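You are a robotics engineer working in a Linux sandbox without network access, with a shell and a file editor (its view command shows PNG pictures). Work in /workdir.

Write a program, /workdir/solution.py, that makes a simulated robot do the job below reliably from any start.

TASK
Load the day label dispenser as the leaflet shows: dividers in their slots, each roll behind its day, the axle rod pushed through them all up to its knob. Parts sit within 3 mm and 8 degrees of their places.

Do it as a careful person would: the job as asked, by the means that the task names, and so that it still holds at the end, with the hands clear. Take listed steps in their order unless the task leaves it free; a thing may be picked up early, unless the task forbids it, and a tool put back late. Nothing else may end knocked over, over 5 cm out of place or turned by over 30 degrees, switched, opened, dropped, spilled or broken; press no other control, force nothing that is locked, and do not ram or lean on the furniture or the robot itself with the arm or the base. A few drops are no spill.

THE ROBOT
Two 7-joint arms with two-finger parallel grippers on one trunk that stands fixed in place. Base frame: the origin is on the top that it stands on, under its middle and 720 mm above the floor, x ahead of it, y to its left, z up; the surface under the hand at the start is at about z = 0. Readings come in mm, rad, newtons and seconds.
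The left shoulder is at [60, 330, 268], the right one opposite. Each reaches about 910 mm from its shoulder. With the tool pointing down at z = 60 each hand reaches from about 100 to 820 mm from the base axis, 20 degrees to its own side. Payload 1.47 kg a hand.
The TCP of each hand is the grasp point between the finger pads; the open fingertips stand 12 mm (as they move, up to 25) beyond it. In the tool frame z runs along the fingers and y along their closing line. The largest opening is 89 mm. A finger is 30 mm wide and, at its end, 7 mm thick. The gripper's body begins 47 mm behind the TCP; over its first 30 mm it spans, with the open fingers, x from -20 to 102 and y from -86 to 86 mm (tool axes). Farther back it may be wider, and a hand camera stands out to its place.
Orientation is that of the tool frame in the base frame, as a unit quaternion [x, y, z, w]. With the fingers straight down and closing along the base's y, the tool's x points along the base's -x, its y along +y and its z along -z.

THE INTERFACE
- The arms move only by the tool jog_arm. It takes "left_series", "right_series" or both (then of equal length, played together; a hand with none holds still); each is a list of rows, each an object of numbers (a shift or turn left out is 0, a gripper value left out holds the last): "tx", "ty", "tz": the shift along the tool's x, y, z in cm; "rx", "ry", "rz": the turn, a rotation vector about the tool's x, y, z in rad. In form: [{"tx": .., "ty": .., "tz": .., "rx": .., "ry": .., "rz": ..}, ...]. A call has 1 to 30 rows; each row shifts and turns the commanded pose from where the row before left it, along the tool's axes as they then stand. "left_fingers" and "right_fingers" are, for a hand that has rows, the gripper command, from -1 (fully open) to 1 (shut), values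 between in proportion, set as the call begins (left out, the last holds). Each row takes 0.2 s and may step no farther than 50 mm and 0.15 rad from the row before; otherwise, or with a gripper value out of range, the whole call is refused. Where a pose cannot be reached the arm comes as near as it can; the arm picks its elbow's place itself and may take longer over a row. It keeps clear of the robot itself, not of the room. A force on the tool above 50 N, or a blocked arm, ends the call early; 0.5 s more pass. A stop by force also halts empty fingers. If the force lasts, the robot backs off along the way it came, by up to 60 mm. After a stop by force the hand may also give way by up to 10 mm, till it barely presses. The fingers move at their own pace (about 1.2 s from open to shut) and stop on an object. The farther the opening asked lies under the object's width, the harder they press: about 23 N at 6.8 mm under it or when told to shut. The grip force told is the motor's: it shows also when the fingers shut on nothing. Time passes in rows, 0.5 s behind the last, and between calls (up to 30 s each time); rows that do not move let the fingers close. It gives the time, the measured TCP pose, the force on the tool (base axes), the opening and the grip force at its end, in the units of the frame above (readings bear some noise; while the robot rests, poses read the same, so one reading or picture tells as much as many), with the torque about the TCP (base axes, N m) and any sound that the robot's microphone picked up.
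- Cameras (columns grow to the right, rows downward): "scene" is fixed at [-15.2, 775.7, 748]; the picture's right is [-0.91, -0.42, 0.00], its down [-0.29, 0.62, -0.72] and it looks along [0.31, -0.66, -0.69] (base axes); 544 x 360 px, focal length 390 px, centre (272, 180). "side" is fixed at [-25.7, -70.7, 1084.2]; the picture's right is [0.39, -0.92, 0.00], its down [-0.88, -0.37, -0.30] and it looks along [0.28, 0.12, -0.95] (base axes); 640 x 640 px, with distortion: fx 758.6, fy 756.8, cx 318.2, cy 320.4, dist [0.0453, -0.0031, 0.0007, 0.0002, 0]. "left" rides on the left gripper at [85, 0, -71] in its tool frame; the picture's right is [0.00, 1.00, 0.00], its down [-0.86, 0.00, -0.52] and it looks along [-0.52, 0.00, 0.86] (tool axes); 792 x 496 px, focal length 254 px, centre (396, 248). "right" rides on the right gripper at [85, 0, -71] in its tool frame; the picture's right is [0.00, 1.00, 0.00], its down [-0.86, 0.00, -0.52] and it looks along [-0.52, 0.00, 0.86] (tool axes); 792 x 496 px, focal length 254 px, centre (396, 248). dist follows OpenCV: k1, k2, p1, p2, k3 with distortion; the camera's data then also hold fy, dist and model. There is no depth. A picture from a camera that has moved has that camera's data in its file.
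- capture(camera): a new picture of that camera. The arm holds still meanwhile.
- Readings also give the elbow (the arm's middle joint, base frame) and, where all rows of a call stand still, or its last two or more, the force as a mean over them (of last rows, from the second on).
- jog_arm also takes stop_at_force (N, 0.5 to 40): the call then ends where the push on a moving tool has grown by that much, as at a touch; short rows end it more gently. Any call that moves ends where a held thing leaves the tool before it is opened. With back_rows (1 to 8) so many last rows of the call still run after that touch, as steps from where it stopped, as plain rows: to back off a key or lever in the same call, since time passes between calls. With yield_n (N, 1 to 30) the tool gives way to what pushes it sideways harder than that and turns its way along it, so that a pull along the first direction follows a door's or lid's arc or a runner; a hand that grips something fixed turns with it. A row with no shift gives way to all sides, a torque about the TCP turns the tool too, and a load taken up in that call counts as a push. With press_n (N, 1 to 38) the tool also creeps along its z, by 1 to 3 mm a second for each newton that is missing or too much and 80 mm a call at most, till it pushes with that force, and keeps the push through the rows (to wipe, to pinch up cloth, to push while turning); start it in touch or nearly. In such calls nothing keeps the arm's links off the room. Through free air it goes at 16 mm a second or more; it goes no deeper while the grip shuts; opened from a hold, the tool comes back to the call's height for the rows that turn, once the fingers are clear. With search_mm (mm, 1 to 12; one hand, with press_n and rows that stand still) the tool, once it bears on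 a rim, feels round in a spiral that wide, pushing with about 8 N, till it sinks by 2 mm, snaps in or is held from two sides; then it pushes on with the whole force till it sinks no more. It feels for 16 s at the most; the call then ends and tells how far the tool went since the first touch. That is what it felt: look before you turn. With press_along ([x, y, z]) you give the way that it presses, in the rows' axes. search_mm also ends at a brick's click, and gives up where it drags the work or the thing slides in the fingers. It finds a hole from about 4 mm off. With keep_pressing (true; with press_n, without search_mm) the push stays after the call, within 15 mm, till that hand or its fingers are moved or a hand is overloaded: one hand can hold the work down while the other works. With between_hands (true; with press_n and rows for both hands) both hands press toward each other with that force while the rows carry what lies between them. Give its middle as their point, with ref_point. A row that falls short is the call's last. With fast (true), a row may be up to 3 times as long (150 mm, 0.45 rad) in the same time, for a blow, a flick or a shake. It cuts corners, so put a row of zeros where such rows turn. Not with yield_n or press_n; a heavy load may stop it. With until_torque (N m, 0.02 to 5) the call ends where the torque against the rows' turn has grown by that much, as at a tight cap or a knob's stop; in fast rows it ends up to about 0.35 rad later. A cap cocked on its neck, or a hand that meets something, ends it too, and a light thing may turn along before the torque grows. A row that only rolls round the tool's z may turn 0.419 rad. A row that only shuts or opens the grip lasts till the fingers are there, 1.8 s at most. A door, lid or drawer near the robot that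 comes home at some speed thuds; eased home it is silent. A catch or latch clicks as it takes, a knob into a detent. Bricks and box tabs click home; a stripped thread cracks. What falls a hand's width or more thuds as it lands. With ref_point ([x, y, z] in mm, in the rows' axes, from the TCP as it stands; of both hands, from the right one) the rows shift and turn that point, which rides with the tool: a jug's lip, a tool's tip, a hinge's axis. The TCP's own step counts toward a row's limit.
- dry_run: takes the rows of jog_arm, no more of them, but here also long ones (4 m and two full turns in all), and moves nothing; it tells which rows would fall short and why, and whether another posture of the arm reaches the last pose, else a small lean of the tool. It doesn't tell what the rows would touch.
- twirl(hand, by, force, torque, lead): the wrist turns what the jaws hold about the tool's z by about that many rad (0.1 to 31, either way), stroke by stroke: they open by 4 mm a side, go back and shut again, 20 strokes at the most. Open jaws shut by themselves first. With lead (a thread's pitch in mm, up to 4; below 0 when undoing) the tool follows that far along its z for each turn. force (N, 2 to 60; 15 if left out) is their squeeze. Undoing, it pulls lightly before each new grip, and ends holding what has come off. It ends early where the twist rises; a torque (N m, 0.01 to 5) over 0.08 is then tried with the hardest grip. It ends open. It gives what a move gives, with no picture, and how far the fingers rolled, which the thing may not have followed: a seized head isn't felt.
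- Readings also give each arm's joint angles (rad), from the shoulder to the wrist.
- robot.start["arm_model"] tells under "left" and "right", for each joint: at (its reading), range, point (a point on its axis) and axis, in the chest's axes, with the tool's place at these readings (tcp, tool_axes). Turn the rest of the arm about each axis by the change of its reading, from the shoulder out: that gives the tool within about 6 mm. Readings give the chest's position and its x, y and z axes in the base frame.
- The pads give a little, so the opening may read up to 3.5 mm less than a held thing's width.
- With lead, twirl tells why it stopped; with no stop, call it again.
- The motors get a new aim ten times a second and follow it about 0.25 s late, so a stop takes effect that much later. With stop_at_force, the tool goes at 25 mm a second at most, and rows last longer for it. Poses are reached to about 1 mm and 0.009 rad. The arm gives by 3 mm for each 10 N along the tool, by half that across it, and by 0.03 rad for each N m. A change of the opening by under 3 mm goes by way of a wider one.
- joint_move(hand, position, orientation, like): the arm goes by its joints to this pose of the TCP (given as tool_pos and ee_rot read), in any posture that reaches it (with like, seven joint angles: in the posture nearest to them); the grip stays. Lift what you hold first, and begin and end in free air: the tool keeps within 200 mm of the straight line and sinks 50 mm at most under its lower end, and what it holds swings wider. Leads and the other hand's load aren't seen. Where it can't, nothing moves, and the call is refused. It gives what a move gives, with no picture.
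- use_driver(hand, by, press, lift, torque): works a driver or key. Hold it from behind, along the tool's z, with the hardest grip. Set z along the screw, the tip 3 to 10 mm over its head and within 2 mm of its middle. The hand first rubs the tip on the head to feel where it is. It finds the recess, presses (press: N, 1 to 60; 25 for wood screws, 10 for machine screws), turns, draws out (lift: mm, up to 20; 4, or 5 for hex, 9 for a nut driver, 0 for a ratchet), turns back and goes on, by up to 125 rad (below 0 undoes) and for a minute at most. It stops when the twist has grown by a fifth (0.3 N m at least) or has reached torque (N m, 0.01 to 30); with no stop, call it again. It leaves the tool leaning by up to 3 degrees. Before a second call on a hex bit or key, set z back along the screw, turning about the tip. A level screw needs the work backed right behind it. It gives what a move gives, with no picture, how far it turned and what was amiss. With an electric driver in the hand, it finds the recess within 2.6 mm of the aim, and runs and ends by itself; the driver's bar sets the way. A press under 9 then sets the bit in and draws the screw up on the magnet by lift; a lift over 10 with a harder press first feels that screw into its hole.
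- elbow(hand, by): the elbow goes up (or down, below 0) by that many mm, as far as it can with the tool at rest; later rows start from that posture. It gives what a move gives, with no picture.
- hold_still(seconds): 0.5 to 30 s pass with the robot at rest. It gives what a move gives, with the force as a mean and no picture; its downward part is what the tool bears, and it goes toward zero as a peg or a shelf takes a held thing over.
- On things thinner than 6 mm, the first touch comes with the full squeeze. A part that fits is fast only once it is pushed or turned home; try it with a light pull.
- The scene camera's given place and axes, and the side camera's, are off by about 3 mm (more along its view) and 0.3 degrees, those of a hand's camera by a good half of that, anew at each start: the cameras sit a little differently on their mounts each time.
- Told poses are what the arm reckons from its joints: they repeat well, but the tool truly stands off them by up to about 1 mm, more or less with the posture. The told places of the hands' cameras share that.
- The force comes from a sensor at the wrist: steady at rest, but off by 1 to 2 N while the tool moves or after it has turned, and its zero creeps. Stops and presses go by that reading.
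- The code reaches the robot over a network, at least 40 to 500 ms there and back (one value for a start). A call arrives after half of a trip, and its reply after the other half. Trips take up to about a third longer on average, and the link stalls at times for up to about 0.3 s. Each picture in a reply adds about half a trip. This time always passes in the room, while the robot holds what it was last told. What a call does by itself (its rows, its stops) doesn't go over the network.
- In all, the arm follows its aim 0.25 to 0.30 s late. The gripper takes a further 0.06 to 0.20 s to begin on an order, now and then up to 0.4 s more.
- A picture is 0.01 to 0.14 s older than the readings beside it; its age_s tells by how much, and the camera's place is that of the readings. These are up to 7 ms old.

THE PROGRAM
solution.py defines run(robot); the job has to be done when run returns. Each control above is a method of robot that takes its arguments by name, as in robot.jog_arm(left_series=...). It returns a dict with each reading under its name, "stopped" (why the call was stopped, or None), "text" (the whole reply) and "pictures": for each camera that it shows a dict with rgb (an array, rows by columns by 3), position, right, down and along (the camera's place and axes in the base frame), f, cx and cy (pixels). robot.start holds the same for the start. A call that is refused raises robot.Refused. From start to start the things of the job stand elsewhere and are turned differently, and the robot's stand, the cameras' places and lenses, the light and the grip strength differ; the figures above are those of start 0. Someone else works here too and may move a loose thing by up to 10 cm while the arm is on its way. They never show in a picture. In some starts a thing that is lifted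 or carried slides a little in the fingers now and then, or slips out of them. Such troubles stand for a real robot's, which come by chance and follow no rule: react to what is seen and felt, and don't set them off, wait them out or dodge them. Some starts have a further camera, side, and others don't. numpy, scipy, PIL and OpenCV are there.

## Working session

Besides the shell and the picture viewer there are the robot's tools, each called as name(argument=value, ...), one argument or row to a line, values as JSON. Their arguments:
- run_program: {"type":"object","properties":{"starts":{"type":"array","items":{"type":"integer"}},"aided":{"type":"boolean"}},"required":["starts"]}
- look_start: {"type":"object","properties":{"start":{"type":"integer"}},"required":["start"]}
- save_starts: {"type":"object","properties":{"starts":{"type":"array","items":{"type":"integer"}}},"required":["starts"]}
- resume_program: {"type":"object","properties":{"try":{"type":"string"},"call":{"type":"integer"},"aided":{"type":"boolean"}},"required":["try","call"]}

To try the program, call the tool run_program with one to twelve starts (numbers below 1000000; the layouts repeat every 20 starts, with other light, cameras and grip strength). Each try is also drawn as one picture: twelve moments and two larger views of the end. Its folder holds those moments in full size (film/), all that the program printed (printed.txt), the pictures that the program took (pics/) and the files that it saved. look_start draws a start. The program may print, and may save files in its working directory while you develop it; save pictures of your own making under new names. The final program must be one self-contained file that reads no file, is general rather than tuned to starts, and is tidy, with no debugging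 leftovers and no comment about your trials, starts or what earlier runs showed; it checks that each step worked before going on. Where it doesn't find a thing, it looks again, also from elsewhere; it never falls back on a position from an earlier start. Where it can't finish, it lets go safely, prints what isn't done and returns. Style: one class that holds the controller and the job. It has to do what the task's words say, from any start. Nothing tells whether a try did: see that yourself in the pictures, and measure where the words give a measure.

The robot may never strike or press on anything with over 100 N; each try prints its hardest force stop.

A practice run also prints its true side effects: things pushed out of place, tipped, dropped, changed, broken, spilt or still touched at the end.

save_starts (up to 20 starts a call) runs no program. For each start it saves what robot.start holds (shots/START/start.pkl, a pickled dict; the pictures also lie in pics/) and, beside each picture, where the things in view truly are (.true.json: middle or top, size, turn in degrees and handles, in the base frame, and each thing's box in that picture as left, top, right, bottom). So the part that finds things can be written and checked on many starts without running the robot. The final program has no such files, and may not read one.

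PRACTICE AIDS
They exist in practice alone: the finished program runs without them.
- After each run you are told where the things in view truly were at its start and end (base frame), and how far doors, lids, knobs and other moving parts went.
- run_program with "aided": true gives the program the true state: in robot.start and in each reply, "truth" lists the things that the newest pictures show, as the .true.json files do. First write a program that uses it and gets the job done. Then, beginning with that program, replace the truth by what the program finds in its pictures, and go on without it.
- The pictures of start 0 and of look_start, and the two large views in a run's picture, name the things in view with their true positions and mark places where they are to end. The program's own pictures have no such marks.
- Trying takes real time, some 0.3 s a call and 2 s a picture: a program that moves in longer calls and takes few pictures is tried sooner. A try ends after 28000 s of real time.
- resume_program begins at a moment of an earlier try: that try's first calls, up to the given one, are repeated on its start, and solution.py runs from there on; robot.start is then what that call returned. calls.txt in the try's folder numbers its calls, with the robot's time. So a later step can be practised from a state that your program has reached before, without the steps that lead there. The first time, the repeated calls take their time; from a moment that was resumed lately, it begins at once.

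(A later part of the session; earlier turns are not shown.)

```bash
cd /workdir; wc -l src/*.py tools/*.py; cat src/1geo.py src/2ctl.py
```

```text
  180 src/1geo.py
  110 src/2ctl.py
  192 src/3vis.py
  413 src/4job.py
   32 src/9dev.py
   63 src/base.py
   11 tools/ed.py
   29 tools/ex2lib.py
   40 tools/exlib.py
   27 tools/kin.py
   13 tools/lay.py
    8 tools/lg.py
   83 tools/meas.py
   18 tools/mont.py
   28 tools/off.py
   46 tools/viz.py
 1293 total
"""Loads the day label dispenser: six dividers, seven rolls, then the axle rod.

Lengths are in mm and angles in degrees unless a name says otherwise. A pose is a
4 x 4 matrix. Every part has its x axis along the axle. Things are found by fitting
their edges to the pictures of the hand cameras.
"""
from types import SimpleNamespace

import cv2
import numpy as np
from scipy.optimize import linear_sum_assignment
from scipy.spatial import ConvexHull
from scipy.spatial.transform import Rotation

X, Y, Z = np.eye(3)
OPEN = 88.8

PITCH = 33.8
AXLE = 47.0
WALL = 126.4
ROD_LENGTH = 254.0
DAYS = ("Monday", "Tuesday", "Wednesday", "Thursday", "Friday", "Saturday", "Sunday")
DAY_COLOURS = np.array([(40, 85, 200), (235, 215, 45), (220, 45, 45), (115, 65, 40),
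                        (55, 175, 80), (235, 150, 40), (45, 45, 45)], float)


def wrap(angle, period=360.0):
    return (angle + period / 2) % period - period / 2


def shift(x=0.0, y=0.0, z=0.0):
    pose = np.eye(4)
    pose[:3, 3] = x, y, z
    return pose


def spin(axis, angle):
    pose = np.eye(4)
    pose[:3, :3] = Rotation.from_rotvec(np.asarray(axis, float) * np.radians(angle)).as_matrix()
    return pose


def nudge(step):
    """The pose of a shift and a rotation vector in rad."""
    return shift(*step[:3]) @ spin(step[3:6], np.degrees(1.0))


def inverse(pose):
    return np.linalg.inv(pose)


def at(pose, points):
    return np.asarray(points, float) @ pose[:3, :3].T + pose[:3, 3]


def yaw_of(pose):
    return np.degrees(np.arctan2(pose[1, 0], pose[0, 0]))


def gap(a, b):
    return np.linalg.norm(a[:3, 3] - b[:3, 3])


def tool(point, heading=0.0, lean=0.0):
    """A tool pose with the fingers down, the camera toward heading and the wrist leaning that way."""
    return shift(*point) @ spin(Z, heading) @ spin(X, 180) @ spin(Y, -lean)


def finger_reach(opening):
    """How far the fingertips stand beyond the TCP."""
    return np.sqrt(55 ** 2 - (35.5 - (OPEN - opening) / 2) ** 2) - 29.7


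def line(a, b, count, dark=(0, 0, 0)):
    """Edge points as rows of place, direction, the side known to be darker and a flag for white lines."""
    a, b = np.array(a, float), np.array(b, float)
    share = (np.arange(count)[:, None] + 0.75) / (count + 0.5)
    return np.hstack([a + share * (b - a), np.tile(np.r_[(b - a) / np.linalg.norm(b - a), dark, 0], (count, 1))])


def arc(x, z, radius, start, end, count, white=False):
    angle = np.radians(start + (end - start) * (np.arange(count) + 0.5) / count)
    c, s, o = np.cos(angle), np.sin(angle), np.zeros(count)
    return np.column_stack([x + o, radius * c, z + radius * s, o, -s, c, o, o, o, o + white])


def prism(profile, x0, x1):
    return np.array([(x, y, z) for x in (x0, x1) for y, z in profile], float)


def block(x0, x1, y0, y1, z0, z1):
    return prism([(y0, z0), (y1, z0), (y1, z1), (y0, z1)], x0, x1)


def round_profile(z, radius, end=360):
    return [(radius * np.cos(a), z + radius * np.sin(a)) for a in np.radians(np.arange(0, end + 1, 15))]


def shape(edges, solids, barrels=()):
    """Edges, convex solids that hide what is behind them, and cylinders as (x0, x1, radius, points)."""
    planes = [np.unique(np.round(ConvexHull(s).equations, 4), axis=0) for s in solids]
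    return SimpleNamespace(edges=np.vstack(edges), solids=solids, planes=planes, barrels=barrels)


def dispenser_shape():
    """Origin on the table under the middle of the axle, x toward Sunday, the labels at -y."""
    edges, solids = [], [block(-WALL, WALL, -50, 40.6, 0, 20)]
    for side in (-1, 1):
        for x in (side * 116.3, side * WALL):
            edges += [arc(x, AXLE, 32, 0, 180, 18)]
        edges += [arc(side * 116.3, AXLE, 8, 0, 360, 10), line((side * WALL, -50, 20), (side * WALL, -37, 20), 2),
                  line((side * WALL, -50, 0), (side * WALL, 40.6, 0), 6)]
        solids += [prism(round_profile(AXLE, 32, 180) + [(-32, 0), (32, 0)], side * 116.3, side * WALL),
                   block(-116.3, 116.3, side * 32.6, side * 36.7, 0, 37),
                   prism([(side * 12, 20), (side * 32.6, 20), (side * 32.6, 37), (side * 29, 37)], -116.3, 116.3)]
        for x in (np.arange(7) - 3) * PITCH:
            edges += [line((x - 13, side * y, z), (x + 13, side * y, z), 2) for y, z in ((12, 20), (29, 37), (36.7, 37))]
            edges += [line((x + side * 15.1, -48.5, 20), (x + side * 15.1, -39.1, 20), 2, -side * X),
                      line((x - 15, side * 4.7 - 43.8, 20), (x + 15, side * 4.7 - 43.8, 20), 2, -side * Y)]
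        for x in (np.arange(6) - 2.5) * PITCH:
            edges += [line((x + u * 1.8, side * 12, 20), (x + u * 2.8, side * 29, 37), 4, -u * X) for u in (-1, 1)]
    edges += [arc(WALL, AXLE, 8, 0, 360, 10), line((-116, 40.6, 20), (116, 40.6, 20), 14)]
    edges += [line((-WALL, y, 0), (WALL, y, 0), 14) for y in (-50, 40.6)]
    return shape(edges, solids)


def divider_shape():
    """Origin in the middle of the hole, the flat side at -z."""
    edges = []
    for x in (-1.5, 1.5):
        edges += [arc(x, 0, 32, 0, 180, 26), arc(x, 0, 9, 0, 360, 10), line((x, -27, -27), (x, 27, -27), 8)]
        edges += [line((x, y, -22), (x, y, 0), 4) for y in (-32, 32)]
    return shape(edges, [prism(round_profile(0, 32, 180) + [(-32, -24), (-29, -27), (29, -27), (32, -24)], -1.5, 1.5)])


def roll_shape():
    """Origin in the middle; the labels have a white border."""
    edges = []
    for side in (-1, 1):
        edges += [arc(side * 11.7, 0, 26.8, 0, 360, 60, white=True), arc(side * 12.5, 0, 26.7, 0, 360, 24),
                  arc(side * 12.5, 0, 12.5, 0, 360, 12)]
    return shape(edges, [prism(round_profile(0, 26.7), -12.5, 12.5)], [(-12.5, 12.5, 26.7, 10)])


def rod_shape():
    """Origin where the shaft meets the knob, the tip at -x."""
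    edges = [arc(x, 0, 12, 0, 360, 20) for x in (0, 20)]
    solids = [prism(round_profile(0, 12), 0, 20), prism(round_profile(0, 3.5), 8 - ROD_LENGTH, 0)]
    return shape(edges, solids, [(8 - ROD_LENGTH, 0, 3.5, 40), (0, 20, 12, 6)])


def rack_shape():
    """Origin on the table under the middle of the row of dividers, the rod at +y."""
    edges = [line((side * 149.2, -54.6, 7), (side * 149.2, 134.6, 7), 24, -side * X) for side in (-1, 1)]
    edges += [line((-149, 40 + side * 94.6, 7), (149, 40 + side * 94.6, 7), 36, -side * Y) for side in (-1, 1)]
    solids = [block(-149, 149, -54, 134, 0, 7), block(-125, 125, -25.5, 25.5, 7, 22)]
    for x in (-88.8, 69.7):
        for y in (84.8, 103.8):
            corners = [(x - 5, y - 5, 30.5), (x + 5, y - 5, 30.5), (x + 5, y + 5, 30.5), (x - 5, y + 5, 30.5)]
            edges += [line(corners[k - 1], corners[k], 4) for k in range(4)]
            solids += [block(x - 5, x + 5, y - 5, y + 5, 7, 30.5)]
    return shape(edges, solids)


def finger_shape(opening):
    """Both fingers in the tool frame; it serves to hide what is behind them."""
    tip = finger_reach(opening)
    return shape([np.zeros((0, 10))], [block(-17, 17, side * opening / 2, side * (opening / 2 + 12), -50, tip + 2)
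                                       for side in (-1, 1)])


DISPENSER, DIVIDER, ROLL, ROD, RACK = dispenser_shape(), divider_shape(), roll_shape(), rod_shape(), rack_shape()
ROLL_BAND = np.vstack([arc(x, 0, 27, 0, 360, 36)[:, :3] for x in (-8, -3, 3, 8)])
ROLL_SURROUND = np.array([(x, y, 0) for x in (-7, 0, 7) for y in (-34, -31, 31, 34)], float)


class Setback(Exception):
    """A step cannot be finished."""


class DispenserLoader:
    """The right hand sets the dividers and the rod, the left hand the rolls."""

    def __init__(self, robot):
        self.robot = robot
        self.state = dict(robot.start)
        self.aim = {hand: self.pose(hand) for hand in ("left", "right")}
        self.mount = {hand: np.eye(4) for hand in self.aim}
        self.dispenser = None
        self.rack = None
        self.dividers = {}
        self.rolls = {}
        self.waiting = {}

    # Moving

    def call(self, control, **arguments):
        reply = getattr(self.robot, control)(**arguments)
        self.state.update(reply)
        return reply

    def pose(self, hand):
        pose = shift(*self.state[hand + "_tool_pos"])
        pose[:3, :3] = Rotation.from_quat(self.state[hand + "_ee_rot"]).as_matrix()
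        return pose

    def opening(self, hand):
        return self.state[hand + "_grip_width"]

    def chain(self, hand, joints):
        """The tool pose at these joint angles, and each joint's point and axis."""
        model = self.robot.start["arm_model"][hand]
        link, points, axes = shift(*self.state["chest position"]), [], []
        link[:3, :3] = np.transpose(self.state["chest axes"])
        for point, axis, turn in zip(np.array(model["point"]), np.array(model["axis"]), joints - model["at"]):
            points.append(at(link, point))
            axes.append(link[:3, :3] @ axis)
            link = link @ shift(*point) @ spin(axis, np.degrees(turn)) @ shift(*-point)
        end = shift(*model["tcp"])
        end[:3, :3] = np.transpose(model["tool_axes"])
        return link @ end, np.array(points), np.array(axes)

    def posture(self, hand, goal):
        """Elbow-up joint angles that reach the pose, or None."""
        model = self.robot.start["arm_model"][hand]
        low, high = np.transpose(model["range"])
        outward = goal[:2, 3] - model["point"][0][:2]
        joints = np.array([np.arctan2(outward[1], outward[0]) * model["axis"][0][2], 0, 0, 2.2, 0, 0.9, 0])
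        pose, _, axes = self.chain(hand, joints)
        joints[6] = np.radians(yaw_of(inverse(pose) @ goal)) * np.sign(axes[6] @ pose[:3, 2])
        ease = np.array([1, 1, 0.02, 1, 1, 1, 1])
        for _ in range(30):
            pose, points, axes = self.chain(hand, joints)
            error = np.r_[(goal - pose)[:3, 3] / 300, Rotation.from_matrix(goal[:3, :3] @ pose[:3, :3].T).as_rotvec()]
            if abs(error).max() < 1e-3:
                return joints
            jacobian = np.vstack([np.cross(axes, pose[:3, 3] - points).T / 300, axes.T]) * ease
            step = ease * (jacobian.T @ np.linalg.solve(jacobian @ jacobian.T + 1e-4 * np.eye(6), error))
            joints = np.clip(joints + step * min(1, 0.4 / abs(step).max()), low + 0.06, high - 0.06)
        return None

    def swing(self, hand, goal):
        """Goes through free air by the joints, which also restores a good posture."""
        joints = self.posture(hand, goal)
        if joints is None:
            raise Setback(f"the {hand} hand does not reach {np.round(goal[:3, 3])}")
        try:
            self.call("joint_move", hand=hand, position=goal[:3, 3].tolist(), like=joints.tolist(),
                      orientation=Rotation.from_matrix(goal[:3, :3]).as_quat().tolist())
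        except self.robot.Refused:
            self.glide(hand, goal)
        self.aim[hand] = goal if gap(goal, self.pose(hand)) < 3 else self.pose(hand)

    def glide(self, hand, *goals, step=35.0, turn=0.12, opening=None, **options):
        """Goes in straight lines through the poses. Gives the reason if it was stopped, else None."""
        path = [self.aim[hand]]
        for goal in goals:
            start = path[-1]
            twist = Rotation.from_matrix(start[:3, :3].T @ goal[:3, :3]).as_rotvec()
            count = int(np.ceil(max(1, gap(start, goal) / step, np.linalg.norm(twist) / turn)))
            for share in np.arange(1, count + 1) / count:
                path.append(shift(*share * (goal - start)[:3, 3]) @ start @ nudge(np.r_[0, 0, 0, share * twist]))
        moves = [inverse(a) @ b for a, b in zip(path, path[1:])]
        rows = [dict(zip(("tx", "ty", "tz", "rx", "ry", "rz"),
                         np.r_[move[:3, 3] / 10, Rotation.from_matrix(move[:3, :3]).as_rotvec()].tolist()))
                for move in moves]
        if opening is not None:
            options[hand + "_fingers"] = float(1 - 2 * min(opening, OPEN) / OPEN)
        for first in range(0, len(rows), 30):
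            stopped = self.call("jog_arm", **{hand + "_series": rows[first:first + 30]}, **options)["stopped"]
            if stopped:
                self.aim[hand] = self.nearest(path, self.pose(hand))
                return stopped
        self.aim[hand] = path[-1]
        return None

    def nearest(self, path, pose):
        """Where on its path the commanded pose stands after a stop."""
        places = []
        for a, b in zip(path, path[1:]):
            stride = (b - a)[:3, 3]
            share = np.clip((pose - a)[:3, 3] @ stride / max(stride @ stride, 1e-9), 0, 1)
            places.append(shift(*share * stride) @ a)
        best = min(places, key=lambda place: np.linalg.norm((place - pose)[:3] * (50, 50, 50, 1)))
        return best if gap(best, pose) < 2 else pose

    def grip(self, hand, opening):
        self.call("jog_arm", **{hand + "_series": [{}], hand + "_fingers": float(1 - 2 * opening / OPEN)})
        return self.opening(hand)
```

```bash
cd /workdir; cat src/3vis.py
```

```text
    # Seeing

    def view_of(self, hand, picture, opening):
        """A picture with its told camera pose and the pixels that the own fingers leave free."""
        told = shift(*picture["position"])
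        told[:3, :3] = np.column_stack([picture["right"], picture["down"], picture["along"]])
        image = cv2.GaussianBlur(np.asarray(picture["rgb"], np.float32), (0, 0), 0.6)
        view = SimpleNamespace(hand=hand, told=told, image=image, f=picture["f"], maps={},
                               centre=np.array([picture["cx"], picture["cy"]]) - 0.5)
        free = np.zeros(image.shape[:2], np.uint8)
        free[6:445, 6:-6] = 1
        camera = shift(85, 0, -71) @ spin(Y, -31.2) @ spin(Z, 90)
        for side in (-1, 1):
            inner, tip = side * (opening / 2 - 2), finger_reach(opening)
            for part in (block(-17, 17, inner, inner + side * 17, tip - 45, tip + 4),
                         np.vstack([block(-20, 20, inner, inner + side * 30, tip - 45, tip - 35),
                                    block(-20, 20, inner, inner + side * 50, -50, -47)])):
                seen = at(inverse(camera), part)
                pixels = view.centre + view.f * seen[:, :2] / seen[:, 2:]
                cv2.fillConvexPoly(free, cv2.convexHull(pixels.astype(np.int32)), 0)
        view.free = free > 0
        return view

    def camera(self, view):
        return view.told @ self.mount[view.hand]

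    def project(self, view, pose, points):
        seen = at(inverse(self.camera(view)) @ pose, points)
        return view.centre + view.f * seen[:, :2] / np.maximum(seen[:, 2:], 1.0)

    def unhidden(self, view, pose, points, things):
        """Which points lie behind none of the things, given as (shape, pose)."""
        clear = np.ones(len(points), bool)
        for form, place in things:
            eye = at(inverse(place), self.camera(view)[:3, 3])
            rays = at(inverse(place) @ pose, points) - eye
            for planes in form.planes:
                outside, rate = planes[:, :3] @ eye + planes[:, 3] + 0.35, rays @ planes[:, :3].T + 1e-9
                enter = np.where(rate < 0, -outside / rate, 0).max(1)
                leave = np.where(rate > 0, -outside / rate, 1).min(1)
                clear &= np.maximum(enter, 0) >= np.minimum(leave, 1)
        return clear

    def in_sight(self, view, pose, points, things):
        column, row = np.clip(self.project(view, pose, points), 0, np.array(view.free.shape[::-1]) - 1).astype(int).T
        return view.free[row, column] & self.unhidden(view, pose, points, things)

    def outline(self, view, form, pose):
        """The edges of a shape together with the contours of its cylinders."""
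        eye = at(inverse(pose), self.camera(view)[:3, 3])
        edges = [form.edges]
        for x0, x1, radius, count in form.barrels:
            spread = np.arccos(min(1.0, radius / np.hypot(eye[1], eye[2])))
            for angle in np.arctan2(eye[2], eye[1]) + np.array([-spread, spread]):
                y, z = radius * np.cos(angle), radius * np.sin(angle)
                edges.append(line((x0, y, z), (x1, y, z), count))
        return np.vstack(edges)

    def match(self, view, pose, edges, reach):
        """For each edge point the normal, and the offset along it to the best edge in the picture (px)."""
        pixels = self.project(view, pose, edges[:, :3])
        along = self.project(view, pose, edges[:, :3] + 0.1 * edges[:, 3:6]) - pixels
        along /= np.linalg.norm(along, axis=1, keepdims=True) + 1e-9
        normal = along[:, ::-1] * (-1, 1)
        darker = np.sign(((self.project(view, pose, edges[:, :3] + 0.1 * edges[:, 6:9]) - pixels) * normal).sum(1))
        steps = np.arange(-reach - 2.5, reach + 2.51, 0.5)
        strips = []
        for aside in (-1.2, 0, 1.2):
            grid = (pixels[:, None] + steps[:, None] * normal[:, None] + aside * along[:, None]).astype(np.float32)
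            strips.append(cv2.remap(view.image, grid[..., 0], grid[..., 1], cv2.INTER_LINEAR))
        profile = sum(strips) / 3
        change, pale = profile[:, 5:-3] - profile[:, 3:-5], profile.min(2)
        ridge = pale[:, 4:-4] - (pale[:, :-8] + pale[:, 8:]) / 2
        strength = np.where(edges[:, 9:] > 0, np.maximum(ridge, 0), np.linalg.norm(change, axis=2))
        crossing = np.linalg.norm(strips[2] - strips[0], axis=2)[:, 5:-5] / 2.4
        before, middle, after = strength[:, :-2], strength[:, 1:-1], strength[:, 2:]
        peak = (middle >= before) & (middle > after) & (middle > 8 + 12 * edges[:, 9:]) & (crossing < 0.45 * middle)
        peak &= change[:, 1:-1].sum(2) * darker[:, None] <= 0
        merit = peak * np.sqrt(middle) * np.exp(-0.7 * (steps[5:-5] / reach) ** 2)
        best = np.arange(len(edges)), merit.argmax(1)
        bend = np.minimum(before[best] - 2 * middle[best] + after[best], -1e-6)
        offset = steps[5:-5][best[1]] + np.clip(0.25 * (before[best] - after[best]) / bend, -0.25, 0.25)
        return normal, offset, peak[best]

    def fit(self, views, form, pose, slack, others=(), reach=5.0, calibrate=False):
        """Moves a shape until its edges lie on those of the pictures.

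        slack is how far it is expected to be off, along and about its own axes. With
        calibrate the camera's mount is corrected too. The result holds the pose, the
        number of edge points in sight and the share of them that was found.
        """
        spread = np.r_[slack[:3], np.radians(slack[3:]), np.repeat((2.5, 0.004), 3) * calibrate] + 1e-6
        moved, hand = np.zeros(12), views[0].hand
        for turn, span in enumerate(np.maximum(reach * np.array([1, 1, 0.7, 0.5, 0.4, 0.3, 0, 0]), 1.5)):
            if turn in (0, 4):
                outlines = [self.outline(view, form, pose) for view in views]
                outlines = [edges[self.in_sight(view, pose, edges[:, :3], [(form, pose), *others])]
                            for view, edges in zip(views, outlines)]
            rows, offsets = [np.zeros((0, 12))], [np.zeros(0)]
            for view, edges in zip(views, outlines):
                if len(edges):
                    normal, offset, found = self.match(view, pose, edges, span)
                    relative, points, normal = inverse(self.camera(view)) @ pose, edges[found, :3], normal[found]
                    seen = at(relative, points)
                    pull = np.column_stack([normal, -(normal * seen[:, :2]).sum(1) / seen[:, 2]]) * view.f / seen[:, 2:]
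                    own = pull @ relative[:3, :3]
                    rows.append(np.hstack([own, np.cross(points, own), -pull, -np.cross(seen, pull)]))
                    offsets.append(offset[found])
            rows, offsets, step = np.vstack(rows) * spread, np.concatenate(offsets), np.zeros(12)
            for _ in range(3):
                weighted = rows.T / (1 + ((offsets - rows @ step) / (0.3 * span)) ** 2)
                step = np.linalg.solve(weighted @ rows + np.eye(12), weighted @ offsets - moved)
            moved += step
            pose = pose @ nudge((step * spread)[:6])
            if calibrate:
                self.mount[hand] = self.mount[hand] @ nudge((step * spread)[6:])
        count = sum(map(len, outlines))
        hits = int((abs(offsets - rows @ step) < 0.7).sum())
        return SimpleNamespace(pose=pose, count=count, hits=hits, share=hits / max(count, 25))

    def edge_maps(self, view, radius):
        """For eight directions, how surely an edge of that direction lies within the radius (px)."""
        if radius not in view.maps:
            dx, dy = (cv2.Sobel(view.image, -1, k, 1 - k, scale=1 / 8) for k in (1, 0))
            a, b = (dx * dx - dy * dy).sum(2), 2 * (dx * dy).sum(2)
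            strength = np.clip((np.hypot(a, b) ** 0.5 - 5) / 12, 0, 1) * view.free
            direction = np.degrees(np.arctan2(b, a)) / 2 + 90
            disc = cv2.getStructuringElement(cv2.MORPH_ELLIPSE, (2 * radius + 1,) * 2)
            maps = []
            for k in range(8):
                chosen = cv2.blur(strength * (abs(wrap(direction - 22.5 * k, 180)) < 17), (3, 3))
                maps.append(cv2.blur(cv2.dilate(np.minimum(2 * chosen, 1), disc), (radius, radius)))
            maps = np.array(maps, np.float32)
            view.maps[radius] = (maps - 0.6 * maps.mean(0)) * view.free
        return view.maps[radius]

    def scan(self, view, form, rest, region, yaws, step, count, paints=(), plane=np.eye(4), others=()):
        """The likeliest poses, with scores, of a shape that rests as given, over a region (x0, x1, y0, y1) and yaws.

        paints are pairs of points on the shape and a map that is high where they fit.
        The search runs in the x-y plane of the frame plane.
        """
        camera = inverse(plane) @ self.camera(view)
        xs, ys = np.arange(region[0], region[1] + 1, step), np.arange(region[2], region[3] + 1, step)
        cells = np.stack([*np.meshgrid(xs, ys, indexing="ij"), np.zeros((len(xs), len(ys)))], -1).reshape(-1, 3)
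        maps = self.edge_maps(view, int(np.clip(round(0.7 * step * view.f / abs(camera[2, 3] - rest[2, 3])), 2, 7)))
        bases = at(inverse(camera), cells).astype(np.float32).T[:, :, None]
        middle = plane @ shift(*cells.mean(0))

        def spread_out(pose, points, most):
            typical = middle @ pose
            points = points[self.unhidden(view, typical, points[:, :3], [(form, typical), *others])]
            points = points[np.linspace(0, len(points) - 1, min(len(points), most)).astype(int)]
            x, y, z = bases + (at(pose, points[:, :3]) @ camera[:3, :3]).astype(np.float32).T[:, None]
            x, y = x / np.maximum(z, 1), y / np.maximum(z, 1)
            column = np.clip(view.f * x + float(view.centre[0] + 0.5), 0, maps.shape[2] - 1).astype(np.int32)
            row = np.clip(view.f * y + float(view.centre[1] + 0.5), 0, maps.shape[1] - 1).astype(np.int32)
            return points, x, y, row, column

        scores = []
        for yaw in yaws:
            pose = spin(Z, yaw) @ rest
            edges, x, y, row, column = spread_out(pose, self.outline(view, form, middle @ pose), 130)
            tx, ty, tz = (edges[:, 3:6] @ pose[:3, :3].T @ camera[:3, :3]).astype(np.float32).T
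            direction = (np.arctan2(ty - y * tz, tx - x * tz) * (8 / np.pi) + 8.5).astype(np.int32) & 7
            score = maps[direction, row, column].mean(1)
            for points, paint in paints:
                score += paint[spread_out(pose, points, 60)[3:]].mean(1)
            scores.append(score.reshape(len(xs), len(ys)))
        scores, places = np.array(scores), []
        for _ in range(count):
            k, i, j = np.unravel_index(scores.argmax(), scores.shape)
            places.append(SimpleNamespace(pose=plane @ shift(xs[i], ys[j]) @ spin(Z, yaws[k]) @ rest, score=scores[k, i, j]))
            scores[max(k - 3, 0):k + 4, max(i - 2, 0):i + 3, max(j - 2, 0):j + 3] = -9
        return places

    def colour(self, view, pose, points, things):
        """The colour at those points that are in sight, leaving out white lettering. None if too few are."""
        points = points[self.in_sight(view, pose, points, things)]
        if len(points) < 8:
            return None
        column, row = np.round(self.project(view, pose, points)).astype(int).T
        colours = view.image[row, column]
        return np.median(colours[colours.min(1) <= np.percentile(colours.min(1), 60)], axis=0)

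    def colour_gap(self, view, colours, day):
        """How far colours of this picture are from a day's colour, whatever its cast and brightness."""
        pixels = view.image[view.free][::37]
        white = np.median(pixels[pixels.min(1) >= np.percentile(pixels.min(1), 60)], axis=0)
        ratio = np.log((colours * (225 / white) + 30) / (DAY_COLOURS[day] + 30))
        return np.linalg.norm(ratio - 0.6 * ratio.mean(-1, keepdims=True), axis=-1)
```

```bash
cd /workdir; cat src/4job.py
```

```text
    # Finding the things

    def look(self, hand):
        picture = self.call("capture", camera=hand)["pictures"][hand]
        return self.view_of(hand, picture, self.opening(hand))

    def reachable(self, hand, goals):
        """The first of the poses that the hand reaches with room to spare."""
        for goal in goals:
            inward = np.array(self.robot.start["arm_model"][hand]["point"][0][:2]) - goal[:2, 3]
            if self.posture(hand, shift(*inward * 12 / np.linalg.norm(inward)) @ goal) is not None:
                return goal
        raise Setback(f"the {hand} hand does not reach {np.round(goal[:3, 3])}")

    def look_from(self, hand, point, heading=0.0):
        self.travel(hand, self.reachable(hand, [tool(point, heading, lean) for lean in (-15, -5, 5, 15, 25)]))
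        return self.look(hand)

    def travel(self, hand, goal):
        """Takes the hand to a pose above the things, after the other hand has made room."""
        other = "left" if hand == "right" else "right"
        if abs(goal[1, 3] - self.aim[other][1, 3]) < 260:
            self.park(other)
        if self.aim[hand][2, 3] < 130:
            self.glide(hand, shift(z=140 - self.aim[hand][2, 3]) @ self.aim[hand])
        self.swing(hand, goal)

    def park(self, hand):
        goal = tool((230, 520 if hand == "left" else -500, 260))
        if gap(goal, self.aim[hand]) > 5:
            if self.aim[hand][2, 3] < 130:
                self.glide(hand, shift(z=170 - self.aim[hand][2, 3]) @ self.aim[hand])
            self.swing(hand, goal)

    def slot(self, index):
        return self.dispenser @ shift((index - 2.5) * PITCH, 0, AXLE)

    def bay(self, day):
        return self.dispenser @ shift((day - 3) * PITCH, 0, AXLE)

    def contents(self, dispenser=None):
        """What has been loaded so far, as (shape, pose)."""
        dispenser = self.dispenser if dispenser is None else dispenser
        return ([(DIVIDER, dispenser @ pose) for pose in self.dividers.values()]
                + [(ROLL, dispenser @ pose) for pose in self.rolls.values()])

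    def label_match(self, view, pose):
        """Above zero where the day labels show their colours, below zero where they should and do not."""
        patch = np.array([(x, y, 20) for x in np.linspace(-14, 14, 12) for y in np.linspace(-47.5, -40, 5)])
        score = 0.0
        for day in (0, 1, 2, 4, 5):
            colour = self.colour(view, pose, patch + (day - 3) * PITCH * X, [(DISPENSER, pose), *self.contents(pose)])
            if colour is not None:
                expected = DAY_COLOURS[day] - DAY_COLOURS[day].mean()
                score += np.clip((colour - colour.mean()) @ expected / (expected @ expected) * 6 - 1, -1, 1) / 5
        return score

    def spot_dispenser(self, views, region, yaws):
        """Searches the pictures for the dispenser. Gives its pose, or None."""
        fits = []
        for view in views:
            for guess in self.scan(view, DISPENSER, np.eye(4), region, yaws, 5, 12):
                for pose in (guess.pose, guess.pose @ spin(Z, 180)):
                    fit = self.fit([view], DISPENSER, pose, (4, 4, 3, 0, 0, 3), self.contents(pose))
                    fit.merit = fit.share + 0.2 * np.mean([self.label_match(each, fit.pose) for each in views])
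                    if fit.count > 120:
                        fits.append(fit)
        best = max(fits, key=lambda fit: fit.merit, default=None)
        return shift(z=-best.pose[2, 3]) @ best.pose if best and best.share > 0.45 else None

    def find_dispenser(self, hand):
        """Looks for the dispenser all over the work area, from several places if need be."""
        for point in ((260, 90, 240), (300, -40, 240), (300, 220, 240), (200, 90, 280)):
            view = self.look_from(hand, point)
            pose = self.spot_dispenser([view], (110, 430, -120, 300), np.arange(0, 180, 3.0))
            if pose is not None:
                self.dispenser = pose
                return
        raise Setback("the dispenser was not found")

    def follow_dispenser(self, view, held=()):
        """Refines the dispenser's pose. False if it is not where it was."""
        level = shift(z=-self.dispenser[2, 3]) @ self.dispenser
        fits = [self.fit([view], DISPENSER, pose, (3, 3, 0.7, 0, 0, 2), [*self.contents(pose), *held])
                for pose in (level, level @ shift(PITCH), level @ shift(-PITCH))]
        if fits[0].share < 0.45 or fits[0].share < max(fit.share for fit in fits) - 0.03:
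            return False
        self.dispenser = fits[0].pose
        return True

    def calibrate(self, hand):
        """Corrects the mount of a hand's camera from three views of the dispenser."""
        for _ in range(3):
            x, y = self.dispenser[:2, 3]
            views = [self.look_from(hand, (x, y, z), heading) for heading, z in ((-60, 150), (0, 200), (60, 150))]
            fits = [self.fit([view], DISPENSER, self.dispenser, (4, 4, 3, 0, 0, 2), reach=7) for view in views]
            if min(fit.share for fit in fits) > 0.45:
                pose = shift(z=-fits[1].pose[2, 3]) @ fits[1].pose
                if sum(self.label_match(view, pose) - self.label_match(view, pose @ spin(Z, 180)) for view in views) < 0:
                    pose = pose @ spin(Z, 180)
                fit = self.fit(views, DISPENSER, pose, (4, 4, 0, 0, 0, 3), reach=7, calibrate=True)
                if fit.share > 0.5:
                    self.dispenser = fit.pose
                    return
                self.mount[hand] = np.eye(4)
            self.find_dispenser(hand)
        raise Setback("the dispenser was not seen clearly")

    def find_rack(self):
        for point in ((290, -210, 230), (300, -330, 250), (300, -90, 250)):
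            view = self.look_from("right", point)
            guesses = self.scan(view, RACK, np.eye(4), (90, 400, -430, 0), np.arange(-180, 0, 3.0), 6, 8)
            best = max((self.fit([view], RACK, guess.pose, (4, 4, 1, 0, 0, 3)) for guess in guesses), key=lambda fit: fit.hits)
            if best.share > 0.5 and best.count > 80:
                self.rack = best.pose
                return view
        raise Setback("the divider rack was not found")

    def spot_roll(self, view, day, rest, region, yaws, step, count=1):
        """The likeliest places of a day's roll, by its edges, its colour and its white borders."""
        lines = cv2.morphologyEx(view.image.min(2), cv2.MORPH_TOPHAT, np.ones((7, 7)))
        lines = cv2.blur(cv2.dilate(np.clip(lines / 40 - 0.4, 0, 1), np.ones((2, 2))), (3, 3)) * view.free
        paint = cv2.blur(np.exp(-(self.colour_gap(view, view.image, day) / 0.45) ** 2), (3, 3)) * view.free
        paints = [(ROLL_BAND, 1.3 * paint), (ROLL_SURROUND, -0.4 * paint), (ROLL.edges[ROLL.edges[:, 9] > 0], 0.6 * lines)]
        return self.scan(view, ROLL, rest, region, yaws, step, count, paints)

    def refine_roll(self, view, day, pose, margin=12):
        """Looks for a day's roll close to where it is thought to stand."""
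        x, y, z = pose[:3, 3]
        region = (x - margin, x + margin, y - margin, y + margin)
        place = self.spot_roll(view, day, shift(z=z), region, yaw_of(pose) + np.arange(-12, 13, 3.0), 1.5)[0]
        place.pose = max((self.fit([view], ROLL, place.pose @ shift(0, y), (1.5, 2, 0.1, 0, 0, 3), reach=3)
                          for y in np.arange(-8, 9, 2.0)), key=lambda fit: fit.share).pose
        return place

    def find_rolls(self):
        """Finds the rolls that wait in the cradle and tells their days by colour."""
        wanted = [day for day in range(7) if day not in self.rolls]
        found = []
        for point in ((280, 380, 190), (280, 480, 190), (280, 280, 190)):
            view = self.look_from("left", point)
            for day in wanted:
                places = self.spot_roll(view, day, shift(z=35), (110, 450, 120, 660), np.arange(-180, 0, 10.0), 4, 4)
                found += [(day, place) for place in places]
            self.waiting = {}
            for day, place in sorted(found, key=lambda pair: 0.25 * (pair[0] in (3, 6)) - pair[1].score):
                if day not in self.waiting and place.score > 1.0 and all(
                        gap(place.pose, pose) > 42 for pose in self.waiting.values()):
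                    self.waiting[day] = place.pose
            self.note("rolls", [(day, self.true_error(DAYS[day].lower(), pose)) for day, pose in self.waiting.items()])
            if len(self.waiting) == len(wanted):
                return

    # The job

    def survey(self):
        for hand, side in (("right", -1), ("left", 1)):
            x, y, _ = self.aim[hand][:3, 3]
            raised = shift(z=max(0, 350 - self.aim[hand][2, 3])) @ self.aim[hand]
            self.glide(hand, raised, shift(min(x, 330) - x, side * max(side * y, 200) - y) @ raised)
        self.find_dispenser("right")
        self.calibrate("right")
        self.find_rack()
        self.calibrate("left")
        self.find_rolls()

    def square_up(self):
        """Slides the dispenser between cradle and rack, with its Sunday end toward the rod."""
        rack_edge = at(self.rack, [(-150, -55, 0), (-150, 135, 0)])[:, 1].max()
        cradle_edge = min((pose[1, 3] - 30 for pose in self.waiting.values()), default=rack_edge + 320)
        goal = shift(240, (rack_edge + cradle_edge) / 2) @ spin(Z, -90)
        for _ in range(5):
            turn = wrap(yaw_of(goal) - yaw_of(self.dispenser))
            if gap(goal, self.dispenser) < 25 and abs(turn) < 8:
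                return
            hold = tool((0, 0, 41), 0 if abs(wrap(yaw_of(self.dispenser) + turn / 2 - 60)) < 90 else 180)
            self.travel("right", shift(z=110) @ self.dispenser @ hold)
            self.grip("right", OPEN)
            if not self.follow_dispenser(self.look("right")):
                self.find_dispenser("right")
                continue
            start = self.dispenser @ hold
            self.glide("right", shift(z=50) @ start)
            if not self.glide("right", start, step=8, stop_at_force=8) and 68 < self.grip("right", 0) < 78:
                turn = wrap(yaw_of(goal) - yaw_of(self.dispenser))
                there = shift(*(goal - self.dispenser)[:2, 3], 6.5) @ self.dispenser
                self.glide("right", shift(z=6.5) @ start, there @ hold, step=10)
                self.glide("right", there @ spin(Z, turn / 2) @ hold, there @ spin(Z, turn) @ hold, turn=0.06)
                self.glide("right", shift(z=-6.5) @ self.aim["right"], step=3)
                self.dispenser = self.aim["right"] @ inverse(hold)
            self.grip("right", OPEN)
            self.glide("right", shift(z=110) @ self.aim["right"])
            if not self.follow_dispenser(self.look("right")):
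                self.find_dispenser("right")
        raise Setback("the dispenser could not be turned toward the rod")

    def see_divider(self, view, index):
        """The best fit of a divider that stands in this slot, upright or leaning."""
        foot = self.slot(index) @ shift(z=-27)
        others = [(DISPENSER, self.dispenser)] + [thing for thing in self.contents() if gap(thing[1], self.slot(index)) > 8]
        fits = [self.fit([view], DIVIDER, foot @ spin(Y, lean) @ shift(z=27), (0.5, 0.5, 1, 0, 1, 0.3), others, reach=3)
                for lean in (0, -2, 2, -4, 4, -6, 6)]
        best = max(fits, key=lambda fit: fit.share)
        best.lean = np.degrees(np.arcsin((inverse(self.dispenser) @ best.pose)[0, 2]))
        return best

    def fetch_divider(self, place):
        """Takes the divider from a place in the rack. Gives its pose in the hand, or None."""
        hold = tool((0, -4, 0), 90, 20) @ shift(z=-28)
        for _ in range(3):
            seat = shift((place - 2.5) * 40, 0, 35)
            self.travel("right", self.rack @ shift(-35, 0, 72) @ seat @ hold)
            view = self.look("right")
            rack = self.fit([view], RACK, self.rack, (3, 3, 0.7, 0, 0, 2))
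            fit = max((self.fit([view], DIVIDER, rack.pose @ seat @ shift(z=-27) @ spin(Y, lean) @ shift(z=27),
                                (1, 1, 0.5, 0, 1, 0.5), [(RACK, rack.pose)], reach=4) for lean in (-2, 0, 2)),
                      key=lambda fit: fit.share)
            self.note("rack", rack.share, rack.count, fit.share, M(inverse(rack.pose @ seat) @ fit.pose))
            if fit.share < 0.45:
                self.find_rack()
                continue
            self.rack = rack.pose
            grasp = shift(*(fit.pose - self.rack @ seat)[:3, 3]) @ self.rack @ seat @ hold
            self.glide("right", shift(z=50) @ grasp, opening=20)
            if not self.glide("right", grasp, step=8, stop_at_force=8) and 1.5 < self.grip("right", 0) < 5:
                self.glide("right", shift(z=20) @ grasp, step=10)
                self.glide("right", shift(z=92) @ grasp)
                return inverse(hold)
            self.grip("right", 20)
            self.glide("right", shift(z=72) @ grasp)
        return None

    def watch_slot(self, index):
        """Puts the left hand where its camera faces a divider that hangs over the slot."""
        self.swing("left", self.reachable("left", [self.slot(index) @ tool((-130, y, z), 180, 22)
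                                                   for y, z in ((0, 105), (25, 115), (45, 130), (60, 150))]))
        self.grip("left", OPEN)

    def see_held_divider(self, held):
        """The pose of the divider in the right hand as the left camera sees it."""
        view, hand = self.look("left"), self.pose("right")
        others = [(finger_shape(3), hand), (DISPENSER, self.dispenser), *self.contents()]
        plane = hand @ held @ spin(Y, 90)
        guesses = self.scan(view, DIVIDER, spin(Y, -90), (-12, 20, -14, 14), np.arange(-24, 25, 3.0), 2, 6, (), plane, others)
        fits = [self.fit([view], DIVIDER, pose, (0.3, 2, 2, 3, 0, 0), others, reach=3)
                for pose in [hand @ held] + [guess.pose for guess in guesses]]
        best = max(fits, key=lambda fit: fit.hits)
        change = inverse(hand @ held) @ best.pose
        self.note("held", best.share, best.count, M(change), self.true_error("divider", best.pose))
        change[0, 3] = 0
        return held @ change if best.share > 0.35 else held

    def set_divider(self, index):
        held = self.fetch_divider(index)
        self.watch_slot(index)
        if held is None:
            raise Setback("a divider could not be taken from the rack")
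        self.glide("right", shift(z=80) @ self.slot(index) @ inverse(held))
        for x, y in ((0, 0), (0, 0), (0, 1.5), (0, -1.5), (1.2, 0), (-1.2, 0), (0, 3.5), (0, -3.5)):
            self.glide("right", shift(z=60) @ self.slot(index) @ inverse(held))
            if self.opening("right") < 1.5:
                self.lost("right")
            if not self.follow_dispenser(self.look("right"), [(DIVIDER, self.pose("right") @ held)]):
                self.lost("right")
            held = self.see_held_divider(held)
            seat = self.slot(index) @ shift(x, y) @ inverse(held)
            self.glide("right", shift(z=40) @ seat, shift(z=24) @ seat)
            self.glide("right", shift(z=-1.5) @ seat, step=2, stop_at_force=5)
            self.note("seat", (x, y), (self.pose("right") - seat)[:3, 3], self.state["right_wrist_force"])
            if (self.pose("right") - seat)[2, 3] < 3:
                break
            self.glide("right", shift(z=30) @ self.aim["right"], step=10)
        else:
            raise Setback(f"divider {index + 1} does not go into its slot")
        self.glide("right", shift(z=1.5) @ self.aim["right"])
        self.grip("right", 7)
        self.glide("right", shift(z=35) @ self.aim["right"], step=8)
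        self.glide("right", shift(z=72) @ seat, opening=20)
        view = self.look("right")
        self.follow_dispenser(view)
        fit = self.see_divider(view, index)
        self.note("divider", index, fit.share, fit.lean, M(inverse(self.slot(index)) @ fit.pose)[:3], self.true_error("divider", self.slot(index) @ shift(z=2.5)))
        self.dividers[index] = inverse(self.dispenser) @ self.slot(index)

    def above(self, hand, pose, distance, leans=(0, 5, 10, 15, 20, 25)):
        """A reachable tool pose at that distance from a part, with the fingers closing along its axis."""
        return self.reachable(hand, [pose @ tool((0, 0, 0), 90, lean) @ shift(z=-distance) for lean in leans])

    def spread_bay(self, day):
        """Stands up the dividers of a bay, if they lean into it."""
        self.travel("left", shift(z=50) @ self.above("left", self.bay(day), 50))
        for _ in range(3):
            view = self.look("left")
            if not self.follow_dispenser(view):
                self.lost("left")
            fits = {index: self.see_divider(view, index) for index in (day - 1, day) if index in self.dividers}
            self.note("bay", day, [(fit.share, fit.lean) for fit in fits.values()], [self.true_error("divider", self.slot(i)) for i in fits])
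            if all(fit.lean * (day - index - 0.5) < 0.8 for index, fit in fits.items()):
                return
            between = self.above("left", self.bay(day), 49)
            self.grip("left", 0)
            self.glide("left", shift(z=15) @ between)
            if not self.glide("left", between, step=4, stop_at_force=4):
                self.grip("left", 16.5)
            self.glide("left", shift(z=50) @ between)

    def fetch_roll(self, day):
        for _ in range(3):
            if day not in self.waiting:
                self.find_rolls()
                continue
            self.travel("left", shift(z=60) @ self.above("left", self.waiting[day] @ shift(45), 41))
            view = self.look("left")
            fit = self.refine_roll(view, day, self.waiting[day])
            self.note("roll", day, fit.score, self.true_error(DAYS[day].lower(), fit.pose))
            if fit.score < 0.7:
                self.find_rolls()
                continue
            pose = shift(*fit.pose[:3, 3]) @ spin(Z, yaw_of(fit.pose))
            grasp = self.above("left", pose, 41)
            self.glide("left", shift(z=40) @ grasp, opening=42)
            if not self.glide("left", grasp, step=8, stop_at_force=8) and 21 < self.grip("left", 0) < 28:
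                self.glide("left", shift(z=30) @ grasp, step=12)
                self.glide("left", shift(z=92) @ grasp)
                del self.waiting[day]
                return shift(z=41) @ inverse(tool((0, 0, 0), 90))
            self.grip("left", 42)
            self.glide("left", shift(z=70) @ grasp)
        raise Setback(f"the {DAYS[day]} roll could not be taken from the cradle")

    def set_roll(self, day):
        self.spread_bay(day)
        held = self.fetch_roll(day)
        self.glide("left", shift(z=60) @ self.above("left", self.bay(day) @ shift(z=17.5), 41))
        if self.opening("left") < 20:
            self.lost("left")
        view = self.look("left")
        fit = self.fit([view], ROLL, self.pose("left") @ held, (1, 4, 4, 0, 1, 1), reach=7)
        self.note("in hand", fit.share, fit.count, M(inverse(self.pose("left") @ held) @ fit.pose))
        if not self.follow_dispenser(view, [(ROLL, fit.pose)]):
            self.lost("left")
        release = self.above("left", self.bay(day) @ shift(z=17.5), 41)
        self.glide("left", shift(z=48) @ release)
        self.glide("left", release, step=4, stop_at_force=4)
        self.note("lowered", M(inverse(release) @ self.pose("left"))[:3])
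        self.grip("left", 30)
        self.glide("left", shift(z=45) @ release)
        view = self.look("left")
        self.follow_dispenser(view)
        fit = self.fit([view], ROLL, self.bay(day), (2, 1, 1, 0, 2, 2), [(DISPENSER, self.dispenser), *self.contents()])
        self.note("placed", day, fit.share, M(inverse(self.bay(day)) @ fit.pose), self.true_error("label roll", self.bay(day)))
        self.rolls[day] = inverse(self.dispenser) @ self.bay(day)

    def set_rod(self):
        self.look_from("right", (*self.dispenser[:2, 3], 170))
        if not self.follow_dispenser(self.look("right")):
            self.lost("right")
        view = self.find_rack()
        rod = self.fit([view], ROD, self.rack @ shift(115, 94.3, 28), (4, 2, 0.5, 0, 0.3, 1), [(RACK, self.rack)]).pose
        hold = tool((-19, 0, 12), 180)
        self.travel("right", shift(z=100) @ rod @ hold)
        self.grip("right", 60)
        view = self.look("right")
        fit = self.fit([view], ROD, rod, (3, 2, 0.5, 0, 0.3, 0.5), [(RACK, self.rack)])
        self.note("rod", fit.share, M(inverse(rod) @ fit.pose))
        grasp = shift(*fit.pose[:3, 3]) @ spin(Z, yaw_of(fit.pose)) @ hold
        self.glide("right", shift(z=40) @ grasp, opening=30)
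        self.glide("right", grasp, step=8, stop_at_force=8)
        self.note("rod grip", self.grip("right", 0))
        self.glide("right", shift(z=20) @ grasp, step=8)
        held = inverse(hold)

        def axle(out):
            return self.dispenser @ shift(WALL + out, 0, AXLE) @ spin(X, -20)

        self.glide("right", shift(z=40) @ grasp, shift(z=20) @ axle(ROD_LENGTH + 15) @ hold, axle(ROD_LENGTH + 15) @ hold, step=20)
        if self.opening("right") < 5:
            self.lost("right")
        self.swing("left", self.dispenser @ tool((70, 10, 125), 90, 15))
        views = [self.look("left"), self.look("right")]
        fit = self.fit(views, ROD, self.pose("right") @ held, (0.5, 1, 1, 0, 2, 1), [(DISPENSER, self.dispenser)])
        self.note("rod in hand", fit.share, M(inverse(self.pose("right") @ held) @ fit.pose), "tip", at(inverse(axle(0)) @ fit.pose, -ROD_LENGTH * X), self.true_error("rod", axle(ROD_LENGTH + 15) @ shift(-117)))
        self.park("left")
        for out in (ROD_LENGTH - 15, 130, 38):
            stop = self.glide("right", axle(out) @ hold, step=4, stop_at_force=5)
            self.note("rod at", out, stop, self.state["right_wrist_force"], self.true_error("rod", axle(out) @ shift(-117)))
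            if out == 130:
                old = self.dispenser
                self.note(self.follow_dispenser(self.look("right")), M(inverse(old) @ self.dispenser))
        self.grip("right", 30)
        self.glide("right", shift(z=50) @ self.aim["right"])
        push = tool((20 + 15, 0, 18), 180)
        level = spin(X, 20)
        self.glide("right", shift(z=50) @ axle(50) @ level @ push, opening=0)
        self.look("right")
        self.glide("right", axle(50) @ level @ push, step=8, stop_at_force=5)
        stop = self.glide("right", axle(-3) @ level @ push, step=3, stop_at_force=4)
        self.note("pushed", stop, M(inverse(axle(0) @ level @ push) @ self.pose("right"))[:3], self.true_error("rod", axle(0) @ shift(-117)))
        self.glide("right", axle(10) @ level @ push, shift(z=90) @ axle(10) @ level @ push, opening=OPEN)
        self.look("right")

    def work(self):
        self.survey()
        self.square_up()
        for index in range(6):
            self.set_divider(index)
        self.park("right")
        for day in range(7):
            self.set_roll(day)
        self.set_rod()
        self.look_from("right", (*self.dispenser[:2, 3], 150))
```

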